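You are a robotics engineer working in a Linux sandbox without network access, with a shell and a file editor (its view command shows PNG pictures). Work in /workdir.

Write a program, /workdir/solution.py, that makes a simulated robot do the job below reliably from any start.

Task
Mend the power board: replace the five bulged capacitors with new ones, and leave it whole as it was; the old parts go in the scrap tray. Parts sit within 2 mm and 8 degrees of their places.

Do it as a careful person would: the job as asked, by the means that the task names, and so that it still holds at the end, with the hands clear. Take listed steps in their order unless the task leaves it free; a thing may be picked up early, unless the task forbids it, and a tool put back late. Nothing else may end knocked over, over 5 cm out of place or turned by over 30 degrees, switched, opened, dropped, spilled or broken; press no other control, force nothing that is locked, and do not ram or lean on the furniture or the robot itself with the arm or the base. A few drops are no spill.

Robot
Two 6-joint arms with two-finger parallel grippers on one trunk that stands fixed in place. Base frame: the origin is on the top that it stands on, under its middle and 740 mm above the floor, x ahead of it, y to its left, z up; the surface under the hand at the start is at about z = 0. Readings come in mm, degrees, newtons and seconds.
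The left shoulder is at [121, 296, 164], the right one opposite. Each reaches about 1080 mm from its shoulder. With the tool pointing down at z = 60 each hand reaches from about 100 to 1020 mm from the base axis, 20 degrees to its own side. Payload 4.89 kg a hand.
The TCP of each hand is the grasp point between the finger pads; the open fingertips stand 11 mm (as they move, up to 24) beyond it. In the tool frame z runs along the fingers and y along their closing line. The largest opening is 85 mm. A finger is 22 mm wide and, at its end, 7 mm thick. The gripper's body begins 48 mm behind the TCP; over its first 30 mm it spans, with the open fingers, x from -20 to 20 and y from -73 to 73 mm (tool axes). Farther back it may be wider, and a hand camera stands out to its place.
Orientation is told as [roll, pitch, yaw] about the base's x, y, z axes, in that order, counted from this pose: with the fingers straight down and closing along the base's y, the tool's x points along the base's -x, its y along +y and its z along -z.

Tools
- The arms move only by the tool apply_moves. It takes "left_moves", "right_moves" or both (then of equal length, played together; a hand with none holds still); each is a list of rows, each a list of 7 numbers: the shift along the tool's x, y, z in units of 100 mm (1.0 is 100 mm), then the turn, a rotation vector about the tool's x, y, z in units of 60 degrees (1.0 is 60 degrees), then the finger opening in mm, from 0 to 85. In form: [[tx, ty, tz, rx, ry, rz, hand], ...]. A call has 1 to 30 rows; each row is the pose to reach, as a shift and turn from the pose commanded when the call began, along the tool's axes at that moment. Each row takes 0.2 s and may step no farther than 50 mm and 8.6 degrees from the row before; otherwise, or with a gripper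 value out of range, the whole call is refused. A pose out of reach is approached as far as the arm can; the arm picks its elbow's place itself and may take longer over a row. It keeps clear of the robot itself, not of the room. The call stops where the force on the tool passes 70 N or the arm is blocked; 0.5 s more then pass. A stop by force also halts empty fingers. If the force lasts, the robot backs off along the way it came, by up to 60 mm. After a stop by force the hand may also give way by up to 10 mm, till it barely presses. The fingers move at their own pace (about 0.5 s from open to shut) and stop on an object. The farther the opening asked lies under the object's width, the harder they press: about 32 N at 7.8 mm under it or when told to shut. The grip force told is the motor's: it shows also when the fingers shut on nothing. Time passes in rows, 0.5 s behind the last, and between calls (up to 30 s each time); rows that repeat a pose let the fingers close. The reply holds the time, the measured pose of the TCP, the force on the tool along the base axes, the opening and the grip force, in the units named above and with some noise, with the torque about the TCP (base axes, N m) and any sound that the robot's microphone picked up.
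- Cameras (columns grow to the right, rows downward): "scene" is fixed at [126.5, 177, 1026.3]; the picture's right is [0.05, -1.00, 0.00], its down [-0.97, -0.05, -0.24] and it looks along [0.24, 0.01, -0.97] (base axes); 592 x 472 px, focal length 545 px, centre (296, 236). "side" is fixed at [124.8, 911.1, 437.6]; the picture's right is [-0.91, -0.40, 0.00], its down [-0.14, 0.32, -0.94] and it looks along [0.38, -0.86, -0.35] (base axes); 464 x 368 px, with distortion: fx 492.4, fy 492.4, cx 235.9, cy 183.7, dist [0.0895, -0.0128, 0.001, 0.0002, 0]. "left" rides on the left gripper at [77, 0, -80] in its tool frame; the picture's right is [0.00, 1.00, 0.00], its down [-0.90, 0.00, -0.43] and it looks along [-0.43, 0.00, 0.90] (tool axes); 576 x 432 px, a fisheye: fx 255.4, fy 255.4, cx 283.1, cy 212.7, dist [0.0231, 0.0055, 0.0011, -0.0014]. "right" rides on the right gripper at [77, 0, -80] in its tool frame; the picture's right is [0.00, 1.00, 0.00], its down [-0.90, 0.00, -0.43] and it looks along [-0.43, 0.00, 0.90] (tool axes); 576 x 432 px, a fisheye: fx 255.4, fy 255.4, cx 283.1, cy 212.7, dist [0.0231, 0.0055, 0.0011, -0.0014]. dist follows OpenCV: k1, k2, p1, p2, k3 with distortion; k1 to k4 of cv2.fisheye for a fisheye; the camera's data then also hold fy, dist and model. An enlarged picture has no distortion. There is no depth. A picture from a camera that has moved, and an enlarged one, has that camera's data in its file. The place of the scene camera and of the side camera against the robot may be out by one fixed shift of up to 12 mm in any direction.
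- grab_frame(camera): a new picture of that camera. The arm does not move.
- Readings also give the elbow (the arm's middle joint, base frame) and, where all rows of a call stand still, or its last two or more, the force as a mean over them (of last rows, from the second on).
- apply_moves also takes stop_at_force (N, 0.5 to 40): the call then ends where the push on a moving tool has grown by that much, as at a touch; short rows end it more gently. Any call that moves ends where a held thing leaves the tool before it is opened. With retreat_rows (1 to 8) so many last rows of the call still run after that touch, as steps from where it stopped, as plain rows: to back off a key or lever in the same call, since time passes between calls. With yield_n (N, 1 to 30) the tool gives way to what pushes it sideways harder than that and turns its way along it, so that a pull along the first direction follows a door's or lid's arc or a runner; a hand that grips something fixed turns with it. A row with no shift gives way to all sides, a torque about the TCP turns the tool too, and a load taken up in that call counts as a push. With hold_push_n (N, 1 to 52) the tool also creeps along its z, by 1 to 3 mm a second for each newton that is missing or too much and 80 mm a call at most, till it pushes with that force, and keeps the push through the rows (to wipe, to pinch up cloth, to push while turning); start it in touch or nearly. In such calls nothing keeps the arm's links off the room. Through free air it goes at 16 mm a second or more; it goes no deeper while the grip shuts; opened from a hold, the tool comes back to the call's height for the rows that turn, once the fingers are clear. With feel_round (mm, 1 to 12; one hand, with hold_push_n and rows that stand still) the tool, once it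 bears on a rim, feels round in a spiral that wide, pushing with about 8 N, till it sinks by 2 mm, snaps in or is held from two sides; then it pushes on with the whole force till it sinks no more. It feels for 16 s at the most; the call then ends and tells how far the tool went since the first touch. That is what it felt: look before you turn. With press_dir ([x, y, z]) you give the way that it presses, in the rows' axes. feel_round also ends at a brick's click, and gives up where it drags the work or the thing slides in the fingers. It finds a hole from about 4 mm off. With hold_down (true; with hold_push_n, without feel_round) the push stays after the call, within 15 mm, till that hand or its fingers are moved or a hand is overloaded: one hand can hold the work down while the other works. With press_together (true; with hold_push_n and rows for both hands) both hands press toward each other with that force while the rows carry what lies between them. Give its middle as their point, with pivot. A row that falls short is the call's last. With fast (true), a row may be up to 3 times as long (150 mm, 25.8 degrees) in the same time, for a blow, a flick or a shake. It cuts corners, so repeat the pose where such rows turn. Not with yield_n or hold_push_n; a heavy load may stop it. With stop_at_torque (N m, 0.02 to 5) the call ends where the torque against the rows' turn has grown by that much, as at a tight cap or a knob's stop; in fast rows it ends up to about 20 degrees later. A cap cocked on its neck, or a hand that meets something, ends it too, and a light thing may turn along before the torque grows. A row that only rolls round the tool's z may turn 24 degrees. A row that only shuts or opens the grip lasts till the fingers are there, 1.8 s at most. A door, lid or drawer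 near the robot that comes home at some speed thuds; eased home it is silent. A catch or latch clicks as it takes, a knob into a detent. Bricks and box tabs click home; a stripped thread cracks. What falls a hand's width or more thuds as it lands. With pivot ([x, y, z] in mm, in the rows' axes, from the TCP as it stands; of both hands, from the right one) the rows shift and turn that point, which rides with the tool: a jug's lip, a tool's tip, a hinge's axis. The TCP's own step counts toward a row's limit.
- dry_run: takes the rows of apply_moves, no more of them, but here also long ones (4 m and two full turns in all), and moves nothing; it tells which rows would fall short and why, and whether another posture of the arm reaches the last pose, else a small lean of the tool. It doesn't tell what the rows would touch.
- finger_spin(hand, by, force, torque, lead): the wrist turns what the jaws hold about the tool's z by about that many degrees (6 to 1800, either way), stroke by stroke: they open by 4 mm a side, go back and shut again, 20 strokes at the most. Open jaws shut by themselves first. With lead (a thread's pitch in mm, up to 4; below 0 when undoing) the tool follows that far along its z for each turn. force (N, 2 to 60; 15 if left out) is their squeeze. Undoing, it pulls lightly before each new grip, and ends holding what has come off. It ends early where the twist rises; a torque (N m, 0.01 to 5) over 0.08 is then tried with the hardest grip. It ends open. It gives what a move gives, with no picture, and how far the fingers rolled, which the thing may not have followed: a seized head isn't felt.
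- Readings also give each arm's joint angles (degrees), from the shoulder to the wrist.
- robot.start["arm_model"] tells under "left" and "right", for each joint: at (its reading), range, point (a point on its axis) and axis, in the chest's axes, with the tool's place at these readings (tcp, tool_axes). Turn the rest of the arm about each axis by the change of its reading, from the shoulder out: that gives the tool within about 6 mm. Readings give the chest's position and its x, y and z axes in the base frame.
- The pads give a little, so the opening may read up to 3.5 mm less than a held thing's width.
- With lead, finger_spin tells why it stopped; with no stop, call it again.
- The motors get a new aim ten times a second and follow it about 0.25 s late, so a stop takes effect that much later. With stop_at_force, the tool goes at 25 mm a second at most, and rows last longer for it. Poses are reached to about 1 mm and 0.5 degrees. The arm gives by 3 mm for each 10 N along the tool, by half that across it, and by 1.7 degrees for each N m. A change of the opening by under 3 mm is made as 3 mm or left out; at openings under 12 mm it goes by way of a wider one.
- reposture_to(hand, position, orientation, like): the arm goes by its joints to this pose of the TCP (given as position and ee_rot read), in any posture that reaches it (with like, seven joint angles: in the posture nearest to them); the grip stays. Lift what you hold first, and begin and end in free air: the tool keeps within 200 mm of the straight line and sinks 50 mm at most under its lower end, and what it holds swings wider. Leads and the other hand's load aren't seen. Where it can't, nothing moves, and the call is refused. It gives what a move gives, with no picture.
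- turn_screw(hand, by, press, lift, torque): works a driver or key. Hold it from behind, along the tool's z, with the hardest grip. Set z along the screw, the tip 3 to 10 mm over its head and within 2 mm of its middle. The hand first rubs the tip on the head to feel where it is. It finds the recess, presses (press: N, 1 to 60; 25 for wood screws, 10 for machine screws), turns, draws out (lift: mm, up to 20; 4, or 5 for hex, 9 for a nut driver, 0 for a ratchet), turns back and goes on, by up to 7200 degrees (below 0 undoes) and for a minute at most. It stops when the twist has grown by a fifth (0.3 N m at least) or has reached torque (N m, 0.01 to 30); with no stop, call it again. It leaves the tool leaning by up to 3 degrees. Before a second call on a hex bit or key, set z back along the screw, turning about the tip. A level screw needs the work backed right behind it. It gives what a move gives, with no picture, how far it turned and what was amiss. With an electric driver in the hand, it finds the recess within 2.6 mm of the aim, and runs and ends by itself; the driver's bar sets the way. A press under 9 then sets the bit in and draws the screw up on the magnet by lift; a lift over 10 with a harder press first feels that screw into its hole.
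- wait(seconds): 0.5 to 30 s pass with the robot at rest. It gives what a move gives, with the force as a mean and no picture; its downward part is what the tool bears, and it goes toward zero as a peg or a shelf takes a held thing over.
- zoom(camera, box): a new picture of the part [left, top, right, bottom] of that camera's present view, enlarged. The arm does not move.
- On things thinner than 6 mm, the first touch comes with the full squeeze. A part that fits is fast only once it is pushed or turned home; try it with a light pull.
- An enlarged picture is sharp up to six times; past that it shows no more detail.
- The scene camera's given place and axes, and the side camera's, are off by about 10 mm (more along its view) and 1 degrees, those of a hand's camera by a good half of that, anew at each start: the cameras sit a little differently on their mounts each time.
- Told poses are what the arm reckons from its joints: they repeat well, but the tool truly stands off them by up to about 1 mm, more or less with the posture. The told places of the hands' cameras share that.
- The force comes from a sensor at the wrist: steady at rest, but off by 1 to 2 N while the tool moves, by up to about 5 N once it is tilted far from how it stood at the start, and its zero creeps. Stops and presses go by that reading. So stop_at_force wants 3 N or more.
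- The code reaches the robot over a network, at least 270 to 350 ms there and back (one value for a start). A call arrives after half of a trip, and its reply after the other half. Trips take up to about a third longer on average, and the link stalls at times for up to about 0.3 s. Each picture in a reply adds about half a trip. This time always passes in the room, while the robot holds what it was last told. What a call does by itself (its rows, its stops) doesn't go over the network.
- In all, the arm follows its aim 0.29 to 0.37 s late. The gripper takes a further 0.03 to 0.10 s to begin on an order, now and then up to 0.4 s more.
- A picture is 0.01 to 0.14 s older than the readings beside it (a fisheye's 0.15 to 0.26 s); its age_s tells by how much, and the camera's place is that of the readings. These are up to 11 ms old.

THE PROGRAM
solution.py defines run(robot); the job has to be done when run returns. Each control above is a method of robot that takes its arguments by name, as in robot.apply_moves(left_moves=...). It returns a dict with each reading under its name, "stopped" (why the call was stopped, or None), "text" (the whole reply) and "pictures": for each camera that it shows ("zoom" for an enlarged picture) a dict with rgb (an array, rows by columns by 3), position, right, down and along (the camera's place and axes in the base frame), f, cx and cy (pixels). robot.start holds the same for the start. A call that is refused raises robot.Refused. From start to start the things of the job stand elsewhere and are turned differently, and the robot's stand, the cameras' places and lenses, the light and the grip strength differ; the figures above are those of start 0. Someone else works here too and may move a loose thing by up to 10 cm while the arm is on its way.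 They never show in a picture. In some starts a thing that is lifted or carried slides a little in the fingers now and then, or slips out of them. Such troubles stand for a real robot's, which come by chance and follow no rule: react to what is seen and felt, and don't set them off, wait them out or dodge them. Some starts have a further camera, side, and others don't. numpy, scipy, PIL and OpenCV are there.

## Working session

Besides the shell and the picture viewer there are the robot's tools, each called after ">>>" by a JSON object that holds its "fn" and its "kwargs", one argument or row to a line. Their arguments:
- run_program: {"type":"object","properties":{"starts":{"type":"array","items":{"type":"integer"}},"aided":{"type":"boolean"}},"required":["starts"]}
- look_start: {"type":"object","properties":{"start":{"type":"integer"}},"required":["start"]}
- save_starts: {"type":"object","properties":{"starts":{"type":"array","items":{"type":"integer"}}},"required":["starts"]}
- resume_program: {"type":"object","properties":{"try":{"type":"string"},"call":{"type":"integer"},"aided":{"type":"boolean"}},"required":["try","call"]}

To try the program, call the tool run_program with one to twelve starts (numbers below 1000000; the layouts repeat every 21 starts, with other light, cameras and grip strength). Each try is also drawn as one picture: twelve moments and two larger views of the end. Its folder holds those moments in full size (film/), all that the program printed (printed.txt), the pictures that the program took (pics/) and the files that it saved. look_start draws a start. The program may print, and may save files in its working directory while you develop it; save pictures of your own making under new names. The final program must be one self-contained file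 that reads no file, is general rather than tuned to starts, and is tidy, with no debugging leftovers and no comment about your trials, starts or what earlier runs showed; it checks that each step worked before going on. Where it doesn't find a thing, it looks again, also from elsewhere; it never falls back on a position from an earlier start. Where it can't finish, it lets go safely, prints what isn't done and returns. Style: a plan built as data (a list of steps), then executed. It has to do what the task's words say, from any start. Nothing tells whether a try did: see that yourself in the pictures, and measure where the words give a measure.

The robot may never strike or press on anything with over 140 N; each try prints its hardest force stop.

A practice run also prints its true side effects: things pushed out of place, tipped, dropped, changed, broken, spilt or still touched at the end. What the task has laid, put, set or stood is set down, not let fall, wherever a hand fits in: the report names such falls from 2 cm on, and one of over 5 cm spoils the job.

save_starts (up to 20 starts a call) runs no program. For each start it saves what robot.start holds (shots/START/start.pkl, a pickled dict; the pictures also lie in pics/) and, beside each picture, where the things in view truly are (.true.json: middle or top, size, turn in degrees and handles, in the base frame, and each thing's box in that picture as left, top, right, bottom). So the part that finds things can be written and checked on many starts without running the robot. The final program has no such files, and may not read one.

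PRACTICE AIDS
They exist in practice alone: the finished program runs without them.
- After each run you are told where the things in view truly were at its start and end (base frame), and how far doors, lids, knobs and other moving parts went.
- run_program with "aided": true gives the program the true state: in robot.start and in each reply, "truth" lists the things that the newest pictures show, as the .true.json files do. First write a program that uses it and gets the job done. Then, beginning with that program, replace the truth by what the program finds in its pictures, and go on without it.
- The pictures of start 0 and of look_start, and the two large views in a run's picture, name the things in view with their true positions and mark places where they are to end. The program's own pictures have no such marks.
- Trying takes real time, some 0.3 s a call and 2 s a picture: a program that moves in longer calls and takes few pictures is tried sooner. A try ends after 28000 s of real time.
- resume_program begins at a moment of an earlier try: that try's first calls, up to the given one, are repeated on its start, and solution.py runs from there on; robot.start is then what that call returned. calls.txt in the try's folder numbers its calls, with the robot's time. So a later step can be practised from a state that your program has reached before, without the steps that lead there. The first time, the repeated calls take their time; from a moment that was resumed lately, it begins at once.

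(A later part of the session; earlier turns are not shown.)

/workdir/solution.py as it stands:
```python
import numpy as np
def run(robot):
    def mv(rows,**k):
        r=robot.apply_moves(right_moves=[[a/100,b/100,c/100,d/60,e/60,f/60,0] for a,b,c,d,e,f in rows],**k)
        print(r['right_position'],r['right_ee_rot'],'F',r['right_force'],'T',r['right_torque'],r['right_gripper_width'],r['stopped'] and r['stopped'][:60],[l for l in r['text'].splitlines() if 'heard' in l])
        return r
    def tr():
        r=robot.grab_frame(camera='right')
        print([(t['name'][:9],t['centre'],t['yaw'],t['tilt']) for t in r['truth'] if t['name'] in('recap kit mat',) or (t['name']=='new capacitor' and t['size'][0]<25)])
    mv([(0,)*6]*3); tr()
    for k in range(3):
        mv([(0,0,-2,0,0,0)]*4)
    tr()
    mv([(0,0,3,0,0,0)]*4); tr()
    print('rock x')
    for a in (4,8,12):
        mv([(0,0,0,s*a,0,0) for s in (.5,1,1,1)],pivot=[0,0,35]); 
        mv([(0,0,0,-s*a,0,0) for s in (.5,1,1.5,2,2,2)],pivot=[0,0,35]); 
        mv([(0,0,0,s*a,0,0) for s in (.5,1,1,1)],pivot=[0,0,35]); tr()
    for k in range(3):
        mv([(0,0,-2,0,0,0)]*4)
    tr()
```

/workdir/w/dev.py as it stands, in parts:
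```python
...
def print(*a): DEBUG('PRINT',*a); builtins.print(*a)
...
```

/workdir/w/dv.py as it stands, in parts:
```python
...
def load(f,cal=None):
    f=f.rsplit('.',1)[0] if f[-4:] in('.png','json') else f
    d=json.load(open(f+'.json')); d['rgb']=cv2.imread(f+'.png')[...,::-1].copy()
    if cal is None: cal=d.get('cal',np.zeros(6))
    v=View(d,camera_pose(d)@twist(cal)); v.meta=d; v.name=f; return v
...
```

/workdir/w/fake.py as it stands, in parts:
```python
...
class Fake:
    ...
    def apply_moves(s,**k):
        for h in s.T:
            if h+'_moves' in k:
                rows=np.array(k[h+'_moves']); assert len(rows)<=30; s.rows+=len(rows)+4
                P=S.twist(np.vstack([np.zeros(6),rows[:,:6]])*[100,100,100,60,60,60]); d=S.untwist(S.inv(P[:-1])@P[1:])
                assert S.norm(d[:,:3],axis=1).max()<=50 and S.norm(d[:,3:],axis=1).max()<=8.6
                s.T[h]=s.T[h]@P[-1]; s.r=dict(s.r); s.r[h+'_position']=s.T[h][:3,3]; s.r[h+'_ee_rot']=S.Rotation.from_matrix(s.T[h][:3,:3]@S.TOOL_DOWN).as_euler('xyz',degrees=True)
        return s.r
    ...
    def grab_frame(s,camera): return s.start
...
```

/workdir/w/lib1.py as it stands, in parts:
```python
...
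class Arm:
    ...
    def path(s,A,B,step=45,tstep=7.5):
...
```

>>> {"fn": "resume_program", "kwargs": {
  "try": "020_start22",
  "call": 336,
  "aided": true
}}

```text
start 22: the program ran to its end; ended at 605 s after 24 calls; force stops 1, the hardest at 81 N; side effects: rc new4 is still touched; picture: runs/021_start22/film.png
truly, at the start (base frame, mm): new capacitor middle [514.0, 155.0, 15.0], turned 55.0 degrees; new capacitor middle [482.0, 290.0, 19.0], turned -89.0 degrees; new capacitor middle [419.0, 190.0, 18.0], turned 180.0 degrees; new capacitor middle [259.0, 207.0, 15.0], turned 92.0 degrees; new capacitor middle [347.0, 247.0, 24.0], turned 0.0 degrees; bulged capacitor middle [382.0, 8.0, 35.0], turned -90.0 degrees; bulged capacitor middle [322.0, 8.0, 35.0], turned -90.0 degrees; bulged capacitor middle [390.0, -52.0, 30.0], turned -90.0 degrees; bulged capacitor middle [342.0, -52.0, 30.0], turned -90.0 degrees; bulged capacitor middle [312.0, -98.0, 30.0], turned -90.0 degrees; scrap top [350.0, -236.0, 8.0], turned -90.0 degrees; recap leaflet middle [634.0, 2.0, 133.0], turned -92.0 degrees; microfibre cloth middle [335.0, 462.0, 15.0], its own corners [[419.0, 430.0, 9.0], [357.0, 485.0, 1.0], [215.0, 510.0, 1.0], [357.0, 359.0, 1.0]], 26% lying open; scrap tray middle [350.0, -236.0, 17.0], turned -90.0 degrees; power board middle [350.0, -14.0, 37.0], turned -90.0 degrees; recap kit mat middle [350.0, -14.0, 6.0], turned -90.0 degrees
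truly, at the end (base frame, mm): new capacitor middle [321.0, 9.0, 36.0], turned -90.0 degrees; new capacitor middle [381.0, 9.0, 36.0], turned -90.0 degrees; new capacitor middle [419.0, 191.0, 18.0], turned -180.0 degrees; new capacitor middle [259.0, 207.0, 15.0], turned -146.0 degrees; new capacitor middle [346.0, 247.0, 25.0], turned 0.0 degrees; bulged capacitor middle [284.0, -259.0, 23.0], turned 90.0 degrees; bulged capacitor middle [397.0, -264.0, 23.0], turned -158.0 degrees; bulged capacitor middle [326.0, -260.0, 19.0], turned -26.0 degrees; bulged capacitor middle [385.0, -213.0, 19.0], turned -178.0 degrees; bulged capacitor middle [327.0, -211.0, 19.0], turned 24.0 degrees; scrap top [350.0, -236.0, 8.0], turned -90.0 degrees; microfibre cloth middle [335.0, 462.0, 15.0], its own corners [[419.0, 430.0, 9.0], [357.0, 485.0, 1.0], [215.0, 510.0, 1.0], [357.0, 359.0, 1.0]], 26% lying open; power board middle [349.0, -14.0, 37.0], turned -90.0 degrees; recap kit mat middle [350.0, -14.0, 6.0], turned -90.0 degrees; recap leaflet middle [653.0, -21.0, 133.0], turned -90.0 degrees
, 0.3, -11.6] T [0.05, -0.09, 0.03] 21.7 None []
[347.2, 248.0, 46.7] [0.1, 0.3, 89.6] F [0.1, 0.5, -14.8] T [0.01, -0.07, 0.03] 21.7 None []
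[('new capac', [419.0, 191.0, 18.0], -180.0, 68), ('new capac', [259.0, 207.0, 15.0], -149.0, 90), ('new capac', [347.0, 247.0, 24.0], 0.0, 0), ('recap kit', [350.0, -14.0, 6.0], -90.0, 0)]
[347.2, 248.0, 46.9] [0.1, 0.4, 89.6] F [-0.3, -0.1, -9.2] T [-0.01, -0.04, 0.02] 21.7 None []
[('new capac', [419.0, 191.0, 18.0], -180.0, 68), ('new capac', [259.0, 207.0, 15.0], -150.0, 90), ('new capac', [347.0, 247.0, 24.0], 0.0, 0), ('recap kit', [350.0, -14.0, 6.0], -90.0, 0)]
rock x
[345.4, 248.0, 47.4] [-3.3, 0.2, 89.5] F [2.9, 0.2, -6.2] T [0.09, 0.43, 0.03] 21.7 None []
[348.9, 248.0, 48.0] [3.4, 0.3, 89.6] F [-3.1, -0.1, -5.4] T [0.01, -0.52, 0.01] 22.0 None []
[347.0, 248.2, 48.2] [0.4, 0.3, 89.6] F [0.3, -0.5, -3.1] T [-0.01, 0.02, 0.02] 21.7 None []
[('new capac', [419.0, 191.0, 18.0], -180.0, 68), ('new capac', [259.0, 207.0, 15.0], -150.0, 90), ('new capac', [347.0, 247.0, 24.0], 0.0, 0), ('recap kit', [350.0, -14.0, 6.0], -90.0, 0)]
[344.0, 248.0, 48.6] [-6.8, -0.1, 89.5] F [6.0, 1.9, -1.9] T [0.04, 0.64, 0.02] 22.4 None []
[350.3, 247.9, 48.9] [6.9, 0.1, 89.6] F [-3.2, -1.8, 0.7] T [-0.02, -0.75, -0.04] 22.4 None []
[346.9, 247.8, 48.7] [0.4, -0.1, 89.6] F [0.6, -0.6, -0.4] T [0.04, 0.08, 0.02] 21.7 None []
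[('new capac', [419.0, 191.0, 18.0], -180.0, 68), ('new capac', [259.0, 207.0, 15.0], -150.0, 90), ('new capac', [346.0, 247.0, 24.0], 0.0, 0), ('recap kit', [350.0, -14.0, 6.0], -90.0, 0)]
[342.6, 247.7, 48.2] [-11.1, -0.1, 89.5] F [9.5, 1.8, -1.6] T [0.12, 0.59, 0.02] 23.6 None []
[351.6, 247.7, 48.8] [11.1, 0.1, 89.6] F [-7.1, -1.1, 1.1] T [-0.09, -0.65, 0.0] 23.6 None []
[346.9, 247.7, 49.3] [0.4, -0.1, 89.6] F [0.9, -0.3, -0.7] T [0.06, 0.09, 0.0] 21.7 None []
[('new capac', [419.0, 191.0, 18.0], -180.0, 68), ('new capac', [259.0, 207.0, 15.0], -150.0, 90), ('new capac', [346.0, 247.0, 24.0], 0.0, 1), ('recap kit', [350.0, -14.0, 6.0], -90.0, 0)]
[347.0, 247.7, 49.4] [0.3, -0.1, 89.7] F [0.9, 0.1, -6.1] T [0.05, 0.08, 0.0] 21.7 None []
[347.0, 247.7, 49.5] [0.3, -0.1, 89.7] F [0.7, 0.2, -12.2] T [0.07, 0.01, 0.0] 21.7 None []
[346.9, 247.7, 49.7] [0.2, -0.1, 89.7] F [0.6, 0.3, -18.1] T [0.09, -0.01, 0.0] 21.7 None []
[('new capac', [419.0, 191.0, 18.0], -180.0, 68), ('new capac', [259.0, 207.0, 15.0], -146.0, 90), ('new capac', [346.0, 247.0, 25.0], 0.0, 1), ('recap kit', [350.0, -14.0, 6.0], -90.0, 0)]
```

```bash
cd /workdir/w; head -8 ../runs/021_start22/printed.txt | cut -c1-200; ls ../shots | tr '\n' ' '; echo; python3 -c "
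import glob,json,os
for d in sorted(glob.glob('../shots/*'),key=lambda d:int(os.path.basename(d))):
    s=int(os.path.basename(d)); caps={}; mat=None
    for f in glob.glob(d+'/**/*.true.json',recursive=True):
        T=json.load(open(f)); T=T['things'] if isinstance(T,dict) else T
        for t in T:
            if t['name']=='new capacitor': caps[tuple(t['centre'])]=t
            if t['name']=='recap kit mat': mat=t['centre']
    print(s,s%21,len(caps),[(int(c[0]-mat[0]),int(c[1]-mat[1]),int(c[2]),t['tilt'],t['yaw'],t['size'][0]) for c,t in caps.items() if abs(t['tilt']-90)>8])
"
```

```text
[347.2, 248.1, 46.4] [0.1, 0.4, 89.5] F [-0.6, -0.1, 1.4] T [-0.02, -0.04, 0.03] 21.7 None []
[('new capac', [419.0, 191.0, 18.0], -180.0, 68), ('new capac', [259.0, 207.0, 15.0], -150.0, 90), ('new capac', [347.0, 247.0, 24.0], 0.0, 0), ('recap kit', [350.0, -14.0, 6.0], -90.0, 0)]
[347.2, 248.1, 46.5] [0.1, 0.4, 89.6] F [-0.2, 0.4, -5.4] T [0.0, -0.08, 0.03] 21.7 None []
[347.2, 248.0, 46.6] [0.1, 0.3, 89.6] F [-0.1, 0.3, -11.6] T [0.05, -0.09, 0.03] 21.7 None []
[347.2, 248.0, 46.7] [0.1, 0.3, 89.6] F [0.1, 0.5, -14.8] T [0.01, -0.07, 0.03] 21.7 None []
[('new capac', [419.0, 191.0, 18.0], -180.0, 68), ('new capac', [259.0, 207.0, 15.0], -149.0, 90), ('new capac', [347.0, 247.0, 24.0], 0.0, 0), ('recap kit', [350.0, -14.0, 6.0], -90.0, 0)]
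[347.2, 248.0, 46.9] [0.1, 0.4, 89.6] F [-0.3, -0.1, -9.2] T [-0.01, -0.04, 0.02] 21.7 None []
[('new capac', [419.0, 191.0, 18.0], -180.0, 68), ('new capac', [259.0, 207.0, 15.0], -150.0, 90), ('new capac', [347.0, 247.0, 24.0], 0.0, 0), ('recap kit', [350.0, -14.0, 6.0], -90.0, 0)]
0 1 10 11 12 13 14 15 16 17 18 19 2 20 3 4 5 6 7 8 9 900009 900010 900011 900012 900013 900014 900015 900016 900017 
0 0 5 []
1 1 5 [(69, 204, 18, 67, 180.0, 22.0), (-3, 261, 24, 0, 0.0, 22.0)]
2 2 5 []Traceback (most recent call last):
  File "<string>", line 10, in <module>
    print(s,s%21,len(caps),[(int(c[0]-mat[0]),int(c[1]-mat[1]),int(c[2]),t['tilt'],t['yaw'],t['size'][0]) for c,t in caps.items() if abs(t['tilt']-90)>8])
                                      ~~~^^^
TypeError: 'NoneType' object is not subscriptable
```

```bash
cd /workdir/w; python3 -c "
import glob,json,os
for d in sorted(glob.glob('../shots/*'),key=lambda d:int(os.path.basename(d))):
    s=int(os.path.basename(d)); caps={}; mat=None
    for f in glob.glob(d+'/**/*.true.json',recursive=True):
        T=json.load(open(f)); T=T['things'] if isinstance(T,dict) else T
        for t in T:
            if t['name']=='new capacitor': caps[tuple(t['centre'])]=t
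    print(s,s%21,len(caps),[(*map(int,c),t['tilt'],t['yaw'],t['size'][0]) for c,t in caps.items() if abs(t['tilt']-90)>8])
"
```

```text
0 0 5 []
1 1 5 [(419, 190, 18, 67, 180.0, 22.0), (347, 247, 24, 0, 0.0, 22.0)]
2 2 5 []
3 3 5 [(288, 202, 22, 76, -7.0, 29.0)]
4 4 5 [(151, 240, 23, 9, 171.0, 29.0)]
5 5 5 [(264, 344, 20, 49, 170.0, 22.0)]
6 6 5 []
7 7 5 []
8 8 5 [(398, 411, 23, 6, 106.0, 29.0)]
9 9 5 []
10 10 5 [(316, 259, 20, 29, -15.0, 22.0)]
11 11 5 []
12 12 5 [(293, 102, 25, 22, -111.0, 29.0)]
13 13 5 [(355, 211, 28, 0, 0.0, 29.0), (301, 311, 20, 46, 90.0, 22.0)]
14 14 5 []
15 15 5 [(462, 146, 22, 55, -5.0, 29.0)]
16 16 5 [(257, 138, 18, 73, -122.0, 22.0)]
17 17 5 []
18 18 5 []
19 19 5 []
20 20 5 []
900009 12 5 [(293, 102, 25, 22, -111.0, 29.0)]
900010 13 5 [(355, 211, 28, 0, 0.0, 29.0), (301, 311, 20, 46, 90.0, 22.0)]
900011 14 5 []
900012 15 5 [(462, 146, 22, 55, -5.0, 29.0)]
900013 16 5 [(257, 138, 18, 73, -122.0, 22.0)]
900014 17 5 []
900015 18 5 []
900016 19 5 []
900017 20 5 []
```

```bash
cd /workdir; cat > w/raw.py <<'E'
import numpy as np
R=[None]; G=[0]
def mv(rows,**k):
    r=R[0].apply_moves(right_moves=[[a/100,b/100,c/100,d/60,e/60,f/60,G[0]] for a,b,c,d,e,f in rows],**k)
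    LOG.write(' '.join(map(str,(r['right_position'],r['right_ee_rot'],'F',r['right_force'],'T',r['right_torque'],r['right_gripper_width'],r['stopped'] and r['stopped'][:60] or '',[l for l in r['text'].splitlines() if 'heard' in l] or '')))+'\n'); LOG.flush()
    return r
def tr():
    r=R[0].grab_frame(camera='right')
    LOG.write('   '+str([(t['name'][:9],t['centre'],t['yaw'],t['tilt'],t['foot_top_z']) for t in r['truth'] if t['name'] in('recap kit mat',) or (t['name']=='new capacitor' and abs(t['centre'][0]-347)<50 and t['centre'][1]>200)])+'\n')
def run(robot):
    global LOG
    R[0]=robot; LOG=open('log.txt','w'); go(); LOG.close()
E
(cat w/raw.py; cat <<'E'
def go():
    mv([(0,0,-2,0,0,0)]*3)
    for a in (8,16,30):
        n=4
        mv([(0,0,0,0,0,a*min(k,n)/n) for k in range(1,n+3)]); tr()
        mv([(0,0,0,0,0,-2*a*min(k,2*n)/(2*n)) for k in range(1,2*n+3)]); tr()
        mv([(0,0,-1,0,0,a*min(k,n)/n) for k in range(1,n+3)])
    for k in range(8):
        mv([(0,0,-2.5,0,0,0)]*4)
        if k%2: tr()
E
) > solution.py
```

```text
(no output)
```

>>> {"fn": "resume_program", "kwargs": {
  "try": "020_start22",
  "call": 336,
  "aided": true
}}

```text
start 22: the program ran to its end; ended at 613 s after 28 calls; force stops 0; side effects: rc new4 is still touched; picture: runs/022_start22/film.png
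truly, at the start (base frame, mm): new capacitor middle [514.0, 155.0, 15.0], turned 55.0 degrees; new capacitor middle [482.0, 290.0, 19.0], turned -89.0 degrees; new capacitor middle [419.0, 190.0, 18.0], turned 180.0 degrees; new capacitor middle [259.0, 207.0, 15.0], turned 92.0 degrees; new capacitor middle [347.0, 247.0, 24.0], turned 0.0 degrees; bulged capacitor middle [382.0, 8.0, 35.0], turned -90.0 degrees; bulged capacitor middle [322.0, 8.0, 35.0], turned -90.0 degrees; bulged capacitor middle [390.0, -52.0, 30.0], turned -90.0 degrees; bulged capacitor middle [342.0, -52.0, 30.0], turned -90.0 degrees; bulged capacitor middle [312.0, -98.0, 30.0], turned -90.0 degrees; scrap top [350.0, -236.0, 8.0], turned -90.0 degrees; recap leaflet middle [634.0, 2.0, 133.0], turned -92.0 degrees; microfibre cloth middle [335.0, 462.0, 15.0], its own corners [[419.0, 430.0, 9.0], [357.0, 485.0, 1.0], [215.0, 510.0, 1.0], [357.0, 359.0, 1.0]], 26% lying open; scrap tray middle [350.0, -236.0, 17.0], turned -90.0 degrees; power board middle [350.0, -14.0, 37.0], turned -90.0 degrees; recap kit mat middle [350.0, -14.0, 6.0], turned -90.0 degrees
truly, at the end (base frame, mm): new capacitor middle [321.0, 7.0, 46.0], turned -90.0 degrees; new capacitor middle [381.0, 7.0, 47.0], turned -90.0 degrees; new capacitor middle [419.0, 190.0, 35.0], turned -180.0 degrees; new capacitor middle [258.0, 206.0, 32.0], turned -112.0 degrees; new capacitor middle [346.0, 246.0, 44.0], turned 0.0 degrees; bulged capacitor middle [284.0, -289.0, 24.0], turned -90.0 degrees; bulged capacitor middle [397.0, -264.0, 25.0], turned -95.0 degrees; bulged capacitor middle [326.0, -261.0, 21.0], turned -91.0 degrees; bulged capacitor middle [385.0, -214.0, 23.0], turned -102.0 degrees; bulged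 capacitor middle [276.0, -242.0, 22.0], turned 28.0 degrees; scrap top [350.0, -236.0, 11.0], turned -90.0 degrees; microfibre cloth middle [335.0, 462.0, 15.0], its own corners [[419.0, 430.0, 9.0], [357.0, 485.0, 1.0], [215.0, 510.0, 1.0], [357.0, 359.0, 1.0]], 26% lying open; power board middle [349.0, -15.0, 47.0], turned -90.0 degrees; recap kit mat middle [350.0, -14.0, 16.0], turned -90.0 degrees; recap leaflet middle [653.0, -21.0, 133.0], turned -90.0 degrees
```

```bash
cd /workdir; cat $(ls -d runs/*_start22 | tail -1)/log.txt
```

```text
[347.2, 248.1, 46.5] [0.1, 0.4, 89.6] F [0.0, 0.5, -5.0] T [0.01, -0.06, 0.03] 21.7  
[347.3, 248.2, 46.9] [0.0, 0.3, 82.1] F [0.3, -0.1, -3.1] T [0.05, 0.02, 0.28] 22.0  
   [('new capac', [347.0, 247.0, 24.0], 0.0, 0, [6.0, 41.0]), ('recap kit', [350.0, -14.0, 6.0], -90.0, 0, [0.0, 11.0])]
[347.1, 247.8, 47.2] [0.0, 0.2, 97.0] F [-0.7, 0.1, -2.8] T [0.0, -0.05, -0.28] 22.0  
   [('new capac', [347.0, 247.0, 24.0], 0.0, 0, [6.0, 42.0]), ('recap kit', [350.0, -14.0, 6.0], -90.0, 0, [0.0, 11.0])]
[347.1, 247.7, 47.5] [0.0, 0.2, 90.1] F [0.3, -0.4, -5.7] T [0.06, 0.0, 0.23] 21.7  
[347.3, 247.9, 48.2] [0.0, 0.2, 73.7] F [-0.3, -0.4, -3.3] T [0.03, -0.04, 0.19] 22.0  
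   [('new capac', [347.0, 247.0, 24.0], 0.0, 0, [6.0, 42.0]), ('recap kit', [350.0, -14.0, 6.0], -90.0, 0, [0.0, 11.0])]
[346.8, 247.9, 48.9] [0.0, 0.1, 105.1] F [-0.7, 0.1, -0.4] T [0.04, 0.03, -0.17] 22.0  
   [('new capac', [347.0, 247.0, 24.0], 0.0, 0, [6.0, 42.0]), ('recap kit', [350.0, -14.0, 6.0], -90.0, 0, [0.0, 11.0])]
[347.0, 247.8, 49.2] [-0.1, 0.1, 89.7] F [0.4, -0.4, -3.5] T [0.06, 0.02, 0.22] 21.7  
[347.3, 247.7, 49.8] [-0.2, 0.1, 59.8] F [2.5, -0.4, -2.9] T [-0.02, -0.09, 0.29] 22.0  
   [('new capac', [347.0, 247.0, 24.0], 0.0, 0, [6.0, 42.0]), ('recap kit', [350.0, -14.0, 6.0], -90.0, 0, [0.0, 11.0])]
[346.7, 247.6, 49.9] [0.1, 0.2, 119.2] F [-0.5, -0.3, -0.2] T [0.0, 0.0, -0.26] 22.0  
   [('new capac', [347.0, 247.0, 24.0], 0.0, 0, [6.0, 42.0]), ('recap kit', [350.0, -14.0, 6.0], -90.0, 0, [0.0, 11.0])]
[347.1, 247.8, 50.4] [-0.1, 0.1, 89.8] F [0.1, 0.1, -2.9] T [-0.01, -0.04, 0.21] 21.7  
[347.2, 247.8, 50.5] [-0.1, 0.1, 89.8] F [0.0, 0.7, -9.4] T [-0.04, -0.06, 0.2] 21.7  
[347.1, 247.8, 50.7] [-0.1, 0.1, 89.7] F [0.5, 0.8, -18.1] T [0.0, -0.01, 0.15] 21.7  
   [('new capac', [346.0, 247.0, 24.0], 0.0, 0, [7.0, 42.0]), ('recap kit', [350.0, -14.0, 6.0], -90.0, 0, [0.0, 11.0])]
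[347.0, 248.0, 53.1] [0.0, 0.1, 89.7] F [0.1, 0.0, -18.2] T [0.0, -0.01, 0.11] 21.7  
[347.2, 247.9, 55.2] [0.0, 0.1, 89.6] F [0.4, 0.1, -18.4] T [0.0, 0.02, 0.11] 21.7  
   [('new capac', [346.0, 247.0, 29.0], 0.0, 0, [11.0, 47.0]), ('recap kit', [350.0, -14.0, 8.0], -90.0, 0, [0.0, 16.0])]
[346.9, 247.9, 58.0] [0.0, 0.1, 89.6] F [0.4, 0.0, -18.3] T [0.04, 0.03, 0.09] 21.7  
[346.7, 247.5, 65.6] [0.0, 0.2, 89.6] F [-0.3, -1.0, -18.2] T [0.01, -0.06, 0.07] 21.7  
   [('new capac', [346.0, 246.0, 39.0], 0.0, 1, [21.0, 57.0]), ('recap kit', [350.0, -14.0, 13.0], -90.0, 1, [0.0, 26.0])]
[347.1, 247.4, 68.4] [-0.1, 0.2, 89.6] F [-0.1, -0.7, -18.3] T [0.06, -0.04, 0.05] 21.7  
[346.6, 247.2, 70.4] [-0.1, 0.2, 89.6] F [0.3, -0.6, -18.3] T [0.05, 0.02, 0.06] 21.7  
   [('new capac', [346.0, 246.0, 44.0], 0.0, 1, [26.0, 62.0]), ('recap kit', [350.0, -14.0, 16.0], -90.0, 2, [0.0, 31.0])]
```

```bash
cd /workdir; (cat w/raw.py; cat <<'E'
def go():
    P=dict(pivot=[0,0,35])
    for s in (1,-1):
        mv([(0,0,0,s*4,0,0)]*4,**P)
        for k in range(4):
            mv([(0,s*1.5,0,s*1,0,0)]*4,**P); tr()
        mv([(0,-s*6*f,0,-s*8*f,0,0) for f in (.5,1,1,1)],**P); tr()
    for s in (1,-1):
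        for k in range(4):
            mv([(s*1.5,0,0,0,-s*3,0)]*4); tr()
        mv([(-s*6*f,0,0,0,s*12*f,0) for f in (.5,1,1,1)]); tr()
E
) > solution.py
```

```text
(no output)
```

>>> {"fn": "resume_program", "kwargs": {
  "try": "020_start22",
  "call": 336,
  "aided": true
}}

```text
start 22: the program ran to its end; ended at 620 s after 42 calls; force stops 0; side effects: rc new4 is still touched; picture: runs/023_start22/film.png
truly, at the start (base frame, mm): new capacitor middle [514.0, 155.0, 15.0], turned 55.0 degrees; new capacitor middle [482.0, 290.0, 19.0], turned -89.0 degrees; new capacitor middle [419.0, 190.0, 18.0], turned 180.0 degrees; new capacitor middle [259.0, 207.0, 15.0], turned 92.0 degrees; new capacitor middle [347.0, 247.0, 24.0], turned 0.0 degrees; bulged capacitor middle [382.0, 8.0, 35.0], turned -90.0 degrees; bulged capacitor middle [322.0, 8.0, 35.0], turned -90.0 degrees; bulged capacitor middle [390.0, -52.0, 30.0], turned -90.0 degrees; bulged capacitor middle [342.0, -52.0, 30.0], turned -90.0 degrees; bulged capacitor middle [312.0, -98.0, 30.0], turned -90.0 degrees; scrap top [350.0, -236.0, 8.0], turned -90.0 degrees; recap leaflet middle [634.0, 2.0, 133.0], turned -92.0 degrees; microfibre cloth middle [335.0, 462.0, 15.0], its own corners [[419.0, 430.0, 9.0], [357.0, 485.0, 1.0], [215.0, 510.0, 1.0], [357.0, 359.0, 1.0]], 26% lying open; scrap tray middle [350.0, -236.0, 17.0], turned -90.0 degrees; power board middle [350.0, -14.0, 37.0], turned -90.0 degrees; recap kit mat middle [350.0, -14.0, 6.0], turned -90.0 degrees
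truly, at the end (base frame, mm): new capacitor middle [322.0, 9.0, 36.0], turned -90.0 degrees; new capacitor middle [382.0, 9.0, 36.0], turned -90.0 degrees; new capacitor middle [419.0, 191.0, 18.0], turned -180.0 degrees; new capacitor middle [259.0, 207.0, 15.0], turned -150.0 degrees; new capacitor middle [347.0, 247.0, 24.0], turned 0.0 degrees; bulged capacitor middle [284.0, -259.0, 23.0], turned 90.0 degrees; bulged capacitor middle [397.0, -264.0, 23.0], turned -175.0 degrees; bulged capacitor middle [326.0, -260.0, 19.0], turned -6.0 degrees; bulged capacitor middle [385.0, -213.0, 19.0], turned -179.0 degrees; bulged capacitor middle [327.0, -211.0, 19.0], turned 29.0 degrees; scrap top [350.0, -236.0, 8.0], turned -90.0 degrees; microfibre cloth middle [335.0, 462.0, 15.0], its own corners [[419.0, 430.0, 9.0], [357.0, 485.0, 1.0], [215.0, 510.0, 1.0], [357.0, 359.0, 1.0]], 26% lying open; power board middle [350.0, -14.0, 37.0], turned -90.0 degrees; recap kit mat middle [350.0, -14.0, 6.0], turned -90.0 degrees; recap leaflet middle [653.0, -21.0, 133.0], turned -90.0 degrees
```

```bash
cd /workdir; cat $(ls -d runs/*_start22 | tail -1)/log.txt | sed -e 's/\.0\b//g; s/new capac//; s/recap kit//'
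```

```text
[345.9, 247.9, 46.3] [-3, 0.1, 89.5] F [2.7, 0.9, 0.1] T [0.07, 0.54, 0.04] 21.7  
[345.4, 247.8, 46.2] [-3.9, -0.1, 89.5] F [8.4, 1.5, 0.1] T [0.07, 0.5, 0.09] 22  
   [('', [346, 247, 24], 0, 2, [5, 42]), ('', [350, -14, 6], -90, 0, [0, 11])]
[344.7, 247.8, 46] [-5.2, -0.3, 89.4] F [12, 2.3, -0.2] T [0.05, 0.58, 0.07] 22.4  
   [('', [346, 247, 24], 0, 2, [5, 42]), ('', [350, -14, 6], -90, 0, [0, 11])]
[344, 247.7, 45.8] [-6.1, 0, 89.3] F [17.1, 2.6, 0.4] T [0.1, 0.56, 0.04] 22.4  
   [('', [345, 247, 24], 0, 3, [5, 42]), ('', [350, -14, 6], -90, 0, [0, 11])]
[343.2, 247.4, 45.9] [-7.1, -0.3, 89.2] F [18.1, 1.6, 0.9] T [0.13, 0.48, 0.08] 22.8  
   [('', [345, 247, 24], 0, 3, [5, 42]), ('', [349, -14, 6], -90, 0, [0, 11])]
[346.4, 247.5, 46.1] [-0.2, 0.2, 89.4] F [-1.8, -0.4, 0.1] T [0, -0.15, 0.02] 21.7  
   [('', [346, 247, 24], 0, 1, [6, 42]), ('', [349, -14, 6], -90, 0, [0, 11])]
[348, 247.6, 46] [3.2, 0.3, 89.5] F [-6.5, -0.7, 0.6] T [-0.01, -0.49, 0.01] 21.7  
[348.6, 247.6, 45.8] [4.3, 0.5, 89.5] F [-11, -2.2, 1.6] T [0, -0.49, -0.01] 22  
   [('', [347, 247, 24], 0, 2, [5, 42]), ('', [349, -14, 6], -90, 0, [0, 11])]
[349, 247.6, 45.6] [5.2, 0.2, 89.6] F [-13, -2.9, 1.8] T [-0.08, -0.5, -0.04] 22  
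   [('', [347, 247, 24], 0, 3, [5, 42]), ('', [350, -14, 6], -90, 0, [0, 11])]
[349.7, 247.9, 45.3] [6.5, 0.6, 89.7] F [-17.8, -2.3, 2.4] T [-0.14, -0.46, 0] 22.4  
   [('', [347, 247, 24], 0, 3, [5, 42]), ('', [350, -14, 6], -90, 0, [0, 11])]
[350.2, 248.2, 45.3] [7.6, 0.3, 89.7] F [-20.6, -2.8, 2.8] T [-0.15, -0.47, -0.04] 22.8  
   [('', [347, 247, 24], 0, 3, [5, 42]), ('', [350, -14, 6], -90, 0, [0, 11])]
[347.3, 248, 45.9] [0.4, 0.3, 89.6] F [-0.2, -0.3, 0] T [0.04, 0.08, 0] 21.7  
   [('', [347, 247, 24], 0, 0, [6, 42]), ('', [350, -14, 6], -90, 0, [0, 11])]
[347.4, 246.7, 46] [0.1, -2.8, 89.6] F [0, 2.7, -0.2] T [0.05, -0.04, -0.01] 21.7  
   [('', [347, 247, 24], 0, 1, [6, 42]), ('', [350, -14, 6], -90, 0, [0, 11])]
[347.3, 244.8, 46] [0, -6.3, 89.7] F [0.6, 4.5, -0.3] T [0.14, -0.03, -0.02] 21.7  
   [('', [347, 246, 24], 0, 2, [6, 42]), ('', [350, -14, 6], -90, 0, [0, 11])]
[347.4, 243.6, 45.8] [0, -9.1, 89.5] F [0, 3.6, -0.5] T [0.06, -0.04, -0.06] 21.7  
   [('', [347, 246, 24], 0, 3, [6, 42]), ('', [350, -14, 6], -90, 0, [0, 11])]
[347.5, 242.3, 45.7] [0, -11.9, 89.5] F [-0.7, 5.4, -1.2] T [0.04, -0.03, -0.01] 21.7  
   [('', [347, 246, 24], 0, 4, [5, 42]), ('', [350, -14, 6], -90, 0, [0, 11])]
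[347.2, 246.6, 46.4] [0, 0.4, 89.5] F [-0.3, -3.1, -2.4] T [-0.02, -0.03, -0.01] 21.7  
   [('', [347, 246, 24], 0, 3, [6, 42]), ('', [350, -14, 6], -90, 0, [0, 11])]
[347.3, 247.9, 46.8] [-0.1, 3.1, 89.5] F [2.8, -0.7, -3.2] T [0, 0, 0.02] 21.7  
   [('', [347, 246, 24], 0, 2, [6, 42]), ('', [350, -14, 6], -90, 0, [0, 11])]
[347.4, 249.7, 46.7] [-0.1, 6.5, 89.5] F [1.3, -3.2, -2.2] T [-0.02, 0.03, 0.01] 21.7  
   [('', [347, 246, 24], 0, 1, [6, 42]), ('', [350, -14, 6], -90, 0, [0, 11])]
[347.1, 250.6, 46.8] [-0.3, 9.2, 89.5] F [3.3, -2.5, -2.4] T [-0.01, -0.07, 0.02] 21.7  
   [('', [347, 247, 24], 0, 0, [6, 42]), ('', [350, -14, 6], -90, 0, [0, 11])]
[347.1, 252.3, 46.5] [0.1, 12.2, 89.6] F [-0.1, -2.7, -2.8] T [-0.04, -0.06, 0.04] 21.7  
   [('', [347, 247, 24], 0, 1, [6, 42]), ('', [350, -14, 6], -90, 0, [0, 11])]
[347.1, 247.9, 47.4] [0, -0.4, 89.7] F [1.3, 2.3, -3.8] T [0.08, -0.06, 0.03] 21.7  
   [('', [347, 247, 24], 0, 0, [7, 42]), ('', [350, -14, 6], -90, 0, [0, 11])]
```

```bash
cd /workdir; (cat w/raw.py; cat <<'E'
def go():
    P=dict(pivot=[11,0,35])
    mv([(0,0,-1,0,0,0)]*3)
    for k in range(7):
        mv([(0,0,0,0,-6,0)]*4,**P); tr()
    for k in range(4):
        mv([(-1.7,0,-1.9,0,0,0)]*4); tr()
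E
) > solution.py
```

```text
(no output)
```

>>> {"fn": "resume_program", "kwargs": {
  "try": "020_start22",
  "call": 336,
  "aided": true
}}

```text
start 22: the program ran to its end; ended at 597 s after 23 calls; force stops 1, the hardest at 70 N; side effects: rc new4 is still touched; picture: runs/024_start22/film.png
truly, at the start (base frame, mm): new capacitor middle [514.0, 155.0, 15.0], turned 55.0 degrees; new capacitor middle [482.0, 290.0, 19.0], turned -89.0 degrees; new capacitor middle [419.0, 190.0, 18.0], turned 180.0 degrees; new capacitor middle [259.0, 207.0, 15.0], turned 92.0 degrees; new capacitor middle [347.0, 247.0, 24.0], turned 0.0 degrees; bulged capacitor middle [382.0, 8.0, 35.0], turned -90.0 degrees; bulged capacitor middle [322.0, 8.0, 35.0], turned -90.0 degrees; bulged capacitor middle [390.0, -52.0, 30.0], turned -90.0 degrees; bulged capacitor middle [342.0, -52.0, 30.0], turned -90.0 degrees; bulged capacitor middle [312.0, -98.0, 30.0], turned -90.0 degrees; scrap top [350.0, -236.0, 8.0], turned -90.0 degrees; recap leaflet middle [634.0, 2.0, 133.0], turned -92.0 degrees; microfibre cloth middle [335.0, 462.0, 15.0], its own corners [[419.0, 430.0, 9.0], [357.0, 485.0, 1.0], [215.0, 510.0, 1.0], [357.0, 359.0, 1.0]], 26% lying open; scrap tray middle [350.0, -236.0, 17.0], turned -90.0 degrees; power board middle [350.0, -14.0, 37.0], turned -90.0 degrees; recap kit mat middle [350.0, -14.0, 6.0], turned -90.0 degrees
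truly, at the end (base frame, mm): new capacitor middle [319.0, 6.0, 36.0], turned -89.0 degrees; new capacitor middle [417.0, 190.0, 19.0], turned -179.0 degrees; new capacitor middle [257.0, 205.0, 16.0], turned -4.0 degrees; new capacitor middle [344.0, 242.0, 26.0], turned 0.0 degrees; bulged capacitor middle [284.0, -260.0, 23.0], turned 91.0 degrees; bulged capacitor middle [397.0, -265.0, 23.0], turned -14.0 degrees; bulged capacitor middle [326.0, -262.0, 19.0], turned -4.0 degrees; bulged capacitor middle [385.0, -215.0, 19.0], turned -4.0 degrees; bulged capacitor middle [326.0, -213.0, 19.0], turned 26.0 degrees; scrap top [349.0, -238.0, 8.0], turned -90.0 degrees; power board middle [348.0, -17.0, 38.0], turned -89.0 degrees; recap kit mat middle [348.0, -16.0, 6.0], turned -90.0 degrees; microfibre cloth middle [335.0, 462.0, 15.0], its own corners [[419.0, 430.0, 9.0], [357.0, 485.0, 1.0], [215.0, 510.0, 1.0], [357.0, 359.0, 1.0]], 26% lying open; recap leaflet middle [653.0, -21.0, 133.0], turned -90.0 degrees
```

```bash
cd /workdir; cat $(ls -d runs/*_start22 | tail -1)/log.txt | sed -e 's/\.0\b//g; s/new capac//; s/recap kit//'
```

```text
[347.2, 248.1, 46.5] [0.1, 0.4, 89.6] F [-0.1, 0.5, -2] T [0.01, -0.08, 0.03] 21.7  
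[347.2, 245.5, 46.8] [0.1, -6.3, 89.6] F [0.6, 6.8, -5] T [0.16, -0.1, -0.02] 21.7  
   [('', [347, 247, 24], 0, 1, [6, 42]), ('', [350, -14, 6], -90, 0, [0, 11])]
[347.1, 242.5, 46.6] [0.1, -12.2, 89.6] F [0.4, 8.3, -6.3] T [0.21, -0.04, 0] 21.7  
   [('', [347, 246, 24], 0, 3, [6, 42]), ('', [350, -14, 6], -90, 0, [0, 11])]
[347.1, 239.6, 46.3] [0, -18.3, 89.6] F [0.8, 12.7, -6.6] T [0.26, -0.16, -0.07] 21.7  
   [('', [347, 245, 24], 0, 4, [5, 43]), ('', [350, -14, 6], -90, 0, [0, 11])]
[347, 236.5, 46.1] [0, -24.3, 89.7] F [1.3, 14.5, -8.8] T [0.24, -0.14, -0.1] 21.7  
   [('', [346, 245, 24], 0, 6, [5, 43]), ('', [350, -14, 6], -90, 0, [0, 11])]
[346.9, 233.3, 45.8] [0, -30.3, 89.7] F [0.7, 15.3, -6.6] T [0.18, -0.11, -0.16] 21.7  
   [('', [346, 244, 24], 0, 8, [5, 44]), ('', [350, -15, 6], -90, 0, [0, 11])]
[346.6, 229.4, 44.9] [-0.2, -36.3, 89.6] F [0.4, 16, -6.1] T [0.21, -0.17, -0.17] 21.7  
   [('', [346, 242, 25], 0, 10, [5, 44]), ('', [350, -15, 6], -90, 0, [0, 11])]
[343.9, 224.8, 48.1] [-0.4, -39.4, 89.5] F [-5.7, 0, 4.4] T [0.06, 0.07, -0.09] 21.7 stopped in row 4 (right hand): the force on the tool passed  
   [('', [343, 242, 25], 0, 10, [5, 44]), ('', [348, -16, 6], -90, 0, [0, 11])]
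[343.9, 225.1, 48.2] [-0.4, -38.9, 89.5] F [-4.5, 0, -1.5] T [-0.03, 0.03, -0.08] 21.7  
   [('', [343, 242, 25], 0, 10, [6, 44]), ('', [348, -16, 6], -90, 0, [0, 11])]
[343.9, 225.2, 48.3] [-0.4, -38.7, 89.5] F [-3.9, 0.6, -5.3] T [-0.11, 0, -0.07] 21.7  
   [('', [343, 242, 25], 0, 9, [6, 44]), ('', [348, -16, 6], -90, 0, [0, 11])]
[343.9, 225.7, 48.6] [-0.4, -38.3, 89.5] F [-3.7, 0, -13.7] T [-0.27, 0.03, -0.03] 21.7  
   [('', [344, 242, 25], 0, 9, [6, 44]), ('', [348, -16, 6], -90, 0, [0, 11])]
[344.3, 226, 49.7] [-0.5, -38.1, 89.5] F [-3.4, -1.1, -18.8] T [-0.38, -0.01, -0.07] 21.7  
   [('', [344, 242, 26], 0, 8, [7, 45]), ('', [348, -16, 6], -90, 0, [0, 12])]
```

```bash
cd /workdir; (cat w/raw.py; cat <<'E'
def go():
    G[0]=34; mv([(0,)*6]*2); mv([(0,0,0,0,0,min(k,12)*7.5) for k in range(1,15)]); G[0]=0;  mv([(0,)*6]*2)
    P=dict(pivot=[0,11,35])
    for k in range(7):
        mv([(0,0,0,5,0,0)]*4,**P); tr()
    for k in range(5):
        mv([(0,0,-2,0,0,0)]*4); tr()
E
) > solution.py
```

```text
(no output)
```

>>> {"fn": "resume_program", "kwargs": {
  "try": "020_start22",
  "call": 336,
  "aided": true
}}

```text
start 22: the program ran to its end; ended at 604 s after 27 calls; force stops 0; side effects: rc new4 is still touched; picture: runs/025_start22/film.png
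truly, at the start (base frame, mm): new capacitor middle [514.0, 155.0, 15.0], turned 55.0 degrees; new capacitor middle [482.0, 290.0, 19.0], turned -89.0 degrees; new capacitor middle [419.0, 190.0, 18.0], turned 180.0 degrees; new capacitor middle [259.0, 207.0, 15.0], turned 92.0 degrees; new capacitor middle [347.0, 247.0, 24.0], turned 0.0 degrees; bulged capacitor middle [382.0, 8.0, 35.0], turned -90.0 degrees; bulged capacitor middle [322.0, 8.0, 35.0], turned -90.0 degrees; bulged capacitor middle [390.0, -52.0, 30.0], turned -90.0 degrees; bulged capacitor middle [342.0, -52.0, 30.0], turned -90.0 degrees; bulged capacitor middle [312.0, -98.0, 30.0], turned -90.0 degrees; scrap top [350.0, -236.0, 8.0], turned -90.0 degrees; recap leaflet middle [634.0, 2.0, 133.0], turned -92.0 degrees; microfibre cloth middle [335.0, 462.0, 15.0], its own corners [[419.0, 430.0, 9.0], [357.0, 485.0, 1.0], [215.0, 510.0, 1.0], [357.0, 359.0, 1.0]], 26% lying open; scrap tray middle [350.0, -236.0, 17.0], turned -90.0 degrees; power board middle [350.0, -14.0, 37.0], turned -90.0 degrees; recap kit mat middle [350.0, -14.0, 6.0], turned -90.0 degrees
truly, at the end (base frame, mm): new capacitor middle [322.0, 9.0, 36.0], turned -90.0 degrees; new capacitor middle [419.0, 191.0, 18.0], turned -180.0 degrees; new capacitor middle [259.0, 207.0, 15.0], turned 31.0 degrees; new capacitor middle [347.0, 258.0, 26.0], turned 0.0 degrees; bulged capacitor middle [284.0, -258.0, 23.0], turned 90.0 degrees; bulged capacitor middle [397.0, -263.0, 23.0], turned -12.0 degrees; bulged capacitor middle [326.0, -260.0, 19.0], turned -3.0 degrees; bulged capacitor middle [385.0, -213.0, 19.0], turned -179.0 degrees; bulged capacitor middle [327.0, -211.0, 19.0], turned 29.0 degrees;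 scrap top [350.0, -236.0, 8.0], turned -90.0 degrees; microfibre cloth middle [335.0, 462.0, 15.0], its own corners [[419.0, 430.0, 9.0], [357.0, 485.0, 1.0], [215.0, 510.0, 1.0], [357.0, 359.0, 1.0]], 26% lying open; power board middle [350.0, -14.0, 37.0], turned -90.0 degrees; recap kit mat middle [350.0, -14.0, 6.0], turned -90.0 degrees; recap leaflet middle [653.0, -21.0, 133.0], turned -90.0 degrees
```

```bash
cd /workdir; cat $(ls -d runs/*_start22 | tail -1)/log.txt | sed -e 's/\.0\b//g; s/new capac//; s/recap kit//'
```

```text
[347.2, 248.1, 46.4] [0.1, 0.4, 89.6] F [-0.4, 0.1, 0.7] T [-0.02, -0.04, 0.03] 34.6  
[347, 247.8, 46.3] [-0.1, 0.1, -0.3] F [-0.5, -0.3, 0.3] T [0.04, -0.04, 0] 34.6  
[347, 247.5, 46.3] [-0.3, 0.1, -0.6] F [-1, -2.7, 0.7] T [-0.07, -0.02, 0.08] 21.7  
[347, 249.8, 46.4] [-5.1, 0, -0.6] F [-0.4, -2.1, -2.1] T [0.13, 0.01, 0.01] 22  
   [('', [346, 248, 24], 0, 4, [5, 42]), ('', [350, -14, 6], -90, 0, [0, 11])]
[346.8, 252.7, 46.8] [-9.9, 0, -0.6] F [0.3, -4.8, -2.1] T [0.25, -0.09, 0.02] 22  
   [('', [347, 249, 24], 0, 7, [5, 43]), ('', [350, -14, 6], -90, 0, [0, 11])]
[346.8, 255.9, 47.2] [-14.7, 0.1, -0.5] F [-1.2, -5.3, -1.9] T [0.32, -0.08, 0.04] 22.4  
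   [('', [347, 250, 24], 0, 12, [5, 44]), ('', [350, -14, 6], -90, 0, [0, 11])]
[346.8, 259.2, 47.4] [-19.7, 0, -0.5] F [-0.6, -5.6, -1.8] T [0.39, -0.05, 0.03] 22.4  
   [('', [347, 252, 25], 0, 16, [4, 45]), ('', [350, -14, 6], -90, 0, [0, 11])]
[346.8, 262.4, 47.2] [-24.7, 0, -0.5] F [-1, -3.8, 0] T [0.37, -0.01, 0.03] 22.4  
   [('', [347, 253, 25], 0, 21, [4, 45]), ('', [350, -14, 6], -90, 0, [0, 11])]
[347, 267.5, 46.4] [-30.1, -0.1, -0.5] F [-0.2, -0.1, 0.4] T [0.28, -0.07, 0.05] 21.7  
   [('', [347, 255, 25], 0, 28, [4, 45]), ('', [350, -14, 6], -90, 0, [0, 11])]
[346.8, 270.3, 45.4] [-34.9, 0.1, -0.6] F [-0.9, 3.3, 1] T [0.46, -0.05, 0.06] 22  
   [('', [347, 257, 25], 0, 33, [4, 45]), ('', [350, -14, 6], -90, 0, [0, 11])]
[346.9, 270.3, 45.5] [-35, 0.1, -0.6] F [-0.8, -0.6, -2.8] T [0.44, -0.04, 0.05] 22  
   [('', [347, 257, 25], 0, 33, [4, 46]), ('', [350, -14, 6], -90, 0, [0, 11])]
[346.9, 270.7, 45.7] [-35.1, 0.1, -0.6] F [-0.6, -3.5, -8.3] T [0.37, -0.02, 0.04] 21.7  
   [('', [347, 257, 25], 0, 34, [4, 46]), ('', [350, -14, 6], -90, 0, [0, 11])]
[347.2, 271.3, 46.1] [-35.3, 0.1, -0.6] F [-0.7, -6.1, -9.4] T [0.31, -0.03, 0.03] 21.7  
   [('', [347, 257, 25], 0, 35, [5, 46]), ('', [350, -14, 6], -90, 0, [0, 11])]
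[347.3, 271.8, 46.5] [-35.4, 0.2, -0.6] F [-0.6, -8.2, -11.1] T [0.29, -0.05, 0.05] 21.7  
   [('', [347, 258, 26], 0, 35, [5, 46]), ('', [350, -14, 6], -90, 0, [0, 11])]
[347.2, 272.5, 46.8] [-35.6, 0.2, -0.6] F [-0.6, -10.9, -12.8] T [0.24, -0.04, 0.04] 21.7  
   [('', [347, 258, 26], 0, 36, [5, 47]), ('', [350, -14, 6], -90, 0, [0, 11])]
```

```bash
cd /workdir; (cat w/raw.py; cat <<'E'
def go():
    G[0]=34; mv([(0,)*6]*2); mv([(0,0,0,0,0,min(k,12)*7.5) for k in range(1,15)]); G[0]=0;  mv([(0,)*6]*2)
    for s in (1,-1):
        P=dict(pivot=[0,s*11,35])
        mv([(0,0,0,s*3*min(k,11),0,0) for k in range(1,14)],**P); tr()
        mv([(0,0,-4,0,0,0)]*4); tr()
        if s<0: break
        mv([(0,0,4,0,0,0)]*4)
        mv([(0,0,0,-s*3*min(k,11),0,0) for k in range(1,14)],**P); tr()
    for k in range(3):
        mv([(0,0,-2,0,0,0)]*4); tr()
E
) > solution.py
```

```text
(no output)
```

>>> {"fn": "resume_program", "kwargs": {
  "try": "020_start22",
  "call": 336,
  "aided": true
}}

```text
start 22: the program ran to its end; ended at 602 s after 20 calls; force stops 0; side effects: rc new4 is still touched; picture: runs/026_start22/film.png
truly, at the start (base frame, mm): new capacitor middle [514.0, 155.0, 15.0], turned 55.0 degrees; new capacitor middle [482.0, 290.0, 19.0], turned -89.0 degrees; new capacitor middle [419.0, 190.0, 18.0], turned 180.0 degrees; new capacitor middle [259.0, 207.0, 15.0], turned 92.0 degrees; new capacitor middle [347.0, 247.0, 24.0], turned 0.0 degrees; bulged capacitor middle [382.0, 8.0, 35.0], turned -90.0 degrees; bulged capacitor middle [322.0, 8.0, 35.0], turned -90.0 degrees; bulged capacitor middle [390.0, -52.0, 30.0], turned -90.0 degrees; bulged capacitor middle [342.0, -52.0, 30.0], turned -90.0 degrees; bulged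 capacitor middle [312.0, -98.0, 30.0], turned -90.0 degrees; scrap top [350.0, -236.0, 8.0], turned -90.0 degrees; recap leaflet middle [634.0, 2.0, 133.0], turned -92.0 degrees; microfibre cloth middle [335.0, 462.0, 15.0], its own corners [[419.0, 430.0, 9.0], [357.0, 485.0, 1.0], [215.0, 510.0, 1.0], [357.0, 359.0, 1.0]], 26% lying open; scrap tray middle [350.0, -236.0, 17.0], turned -90.0 degrees; power board middle [350.0, -14.0, 37.0], turned -90.0 degrees; recap kit mat middle [350.0, -14.0, 6.0], turned -90.0 degrees
truly, at the end (base frame, mm): new capacitor middle [322.0, 9.0, 36.0], turned -90.0 degrees; new capacitor middle [419.0, 191.0, 18.0], turned 180.0 degrees; new capacitor middle [259.0, 207.0, 15.0], turned -152.0 degrees; new capacitor middle [345.0, 233.0, 35.0], turned 0.0 degrees; bulged capacitor middle [284.0, -259.0, 23.0], turned 90.0 degrees; bulged capacitor middle [397.0, -264.0, 23.0], turned -178.0 degrees; bulged capacitor middle [326.0, -260.0, 19.0], turned -174.0 degrees; bulged capacitor middle [385.0, -213.0, 19.0], turned -179.0 degrees; bulged capacitor middle [327.0, -211.0, 19.0], turned 29.0 degrees; scrap top [350.0, -236.0, 8.0], turned -90.0 degrees; power board middle [350.0, -14.0, 37.0], turned -90.0 degrees; recap kit mat middle [350.0, -14.0, 6.0], turned -90.0 degrees; microfibre cloth middle [335.0, 462.0, 15.0], its own corners [[419.0, 430.0, 9.0], [357.0, 485.0, 1.0], [215.0, 510.0, 1.0], [357.0, 359.0, 1.0]], 26% lying open; recap leaflet middle [653.0, -21.0, 133.0], turned -90.0 degrees
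```

```bash
cd /workdir; cat $(ls -d runs/*_start22 | tail -1)/log.txt | sed -e 's/\.0\b//g; s/new capac//; s/recap kit//'
```

```text
[347.2, 248.1, 46.4] [0.1, 0.4, 89.6] F [-0.4, 0.1, 0.7] T [-0.02, -0.04, 0.03] 34.6  
[347, 247.8, 46.3] [-0.1, 0.1, -0.3] F [-0.5, -0.3, 0.3] T [0.04, -0.04, 0] 34.6  
[347, 247.5, 46.3] [-0.3, 0.1, -0.6] F [-1, -2.7, 0.7] T [-0.07, -0.02, 0.08] 21.7  
[347.4, 263.1, 47] [-33.5, 0.3, -0.5] F [-2.8, -21, 5.2] T [0.2, -0.05, -0.01] 25.8  
   [('', [347, 252, 24], 0, 17, [4, 44]), ('', [350, -14, 6], -90, 0, [0, 11])]
[347.1, 267, 48.4] [-33.2, 0.3, -0.5] F [-1.5, -13.3, -0.2] T [0.33, -0.05, 0] 23.9  
   [('', [347, 254, 24], 0, 23, [4, 45]), ('', [350, -14, 6], -90, 0, [0, 11])]
[346.9, 270.7, 48.7] [-32.6, 0.1, -0.5] F [-0.5, 4, 2.8] T [0.41, -0.04, 0.02] 22  
[347.3, 252.5, 51.7] [0.4, -0.1, -0.5] F [-1.1, 12, 7.7] T [0.05, 0.06, -0.04] 24.7  
   [('', [346, 251, 27], -3, 12, [7, 47]), ('', [350, -14, 6], -90, 0, [0, 11])]
[347.6, 227.1, 48.1] [33.3, -0.1, -0.5] F [-0.4, 1.9, 3.6] T [0.05, -0.12, -0.14] 21.7  
   [('', [347, 239, 28], 0, 34, [7, 49]), ('', [350, -14, 5], -90, 0, [0, 11])]
[346.3, 224.9, 50.1] [32.9, 0.1, -0.5] F [-1.1, 0.2, -0.8] T [-0.01, -0.07, -0.11] 21.7  
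   [('', [345, 237, 30], 0, 34, [9, 51]), ('', [350, -14, 6], -90, 0, [0, 11])]
[346.4, 224, 51] [32.9, 0.1, -0.5] F [-1.6, 0.2, -0.6] T [-0.02, -0.11, -0.13] 21.7  
   [('', [345, 236, 31], 0, 34, [10, 52]), ('', [350, -14, 6], -90, 0, [0, 11])]
[346.6, 222, 53.1] [32.9, 0.1, -0.5] F [-1, 0.3, -0.5] T [-0.04, -0.06, -0.09] 21.7  
   [('', [345, 234, 33], 0, 34, [12, 54]), ('', [350, -14, 6], -90, 0, [0, 11])]
[346.6, 221.2, 55.2] [32.9, 0.1, -0.5] F [-1.3, 0.1, -0.6] T [-0.02, -0.1, -0.12] 21.7  
   [('', [345, 233, 35], 0, 34, [14, 57]), ('', [350, -14, 6], -90, 0, [0, 11])]
```

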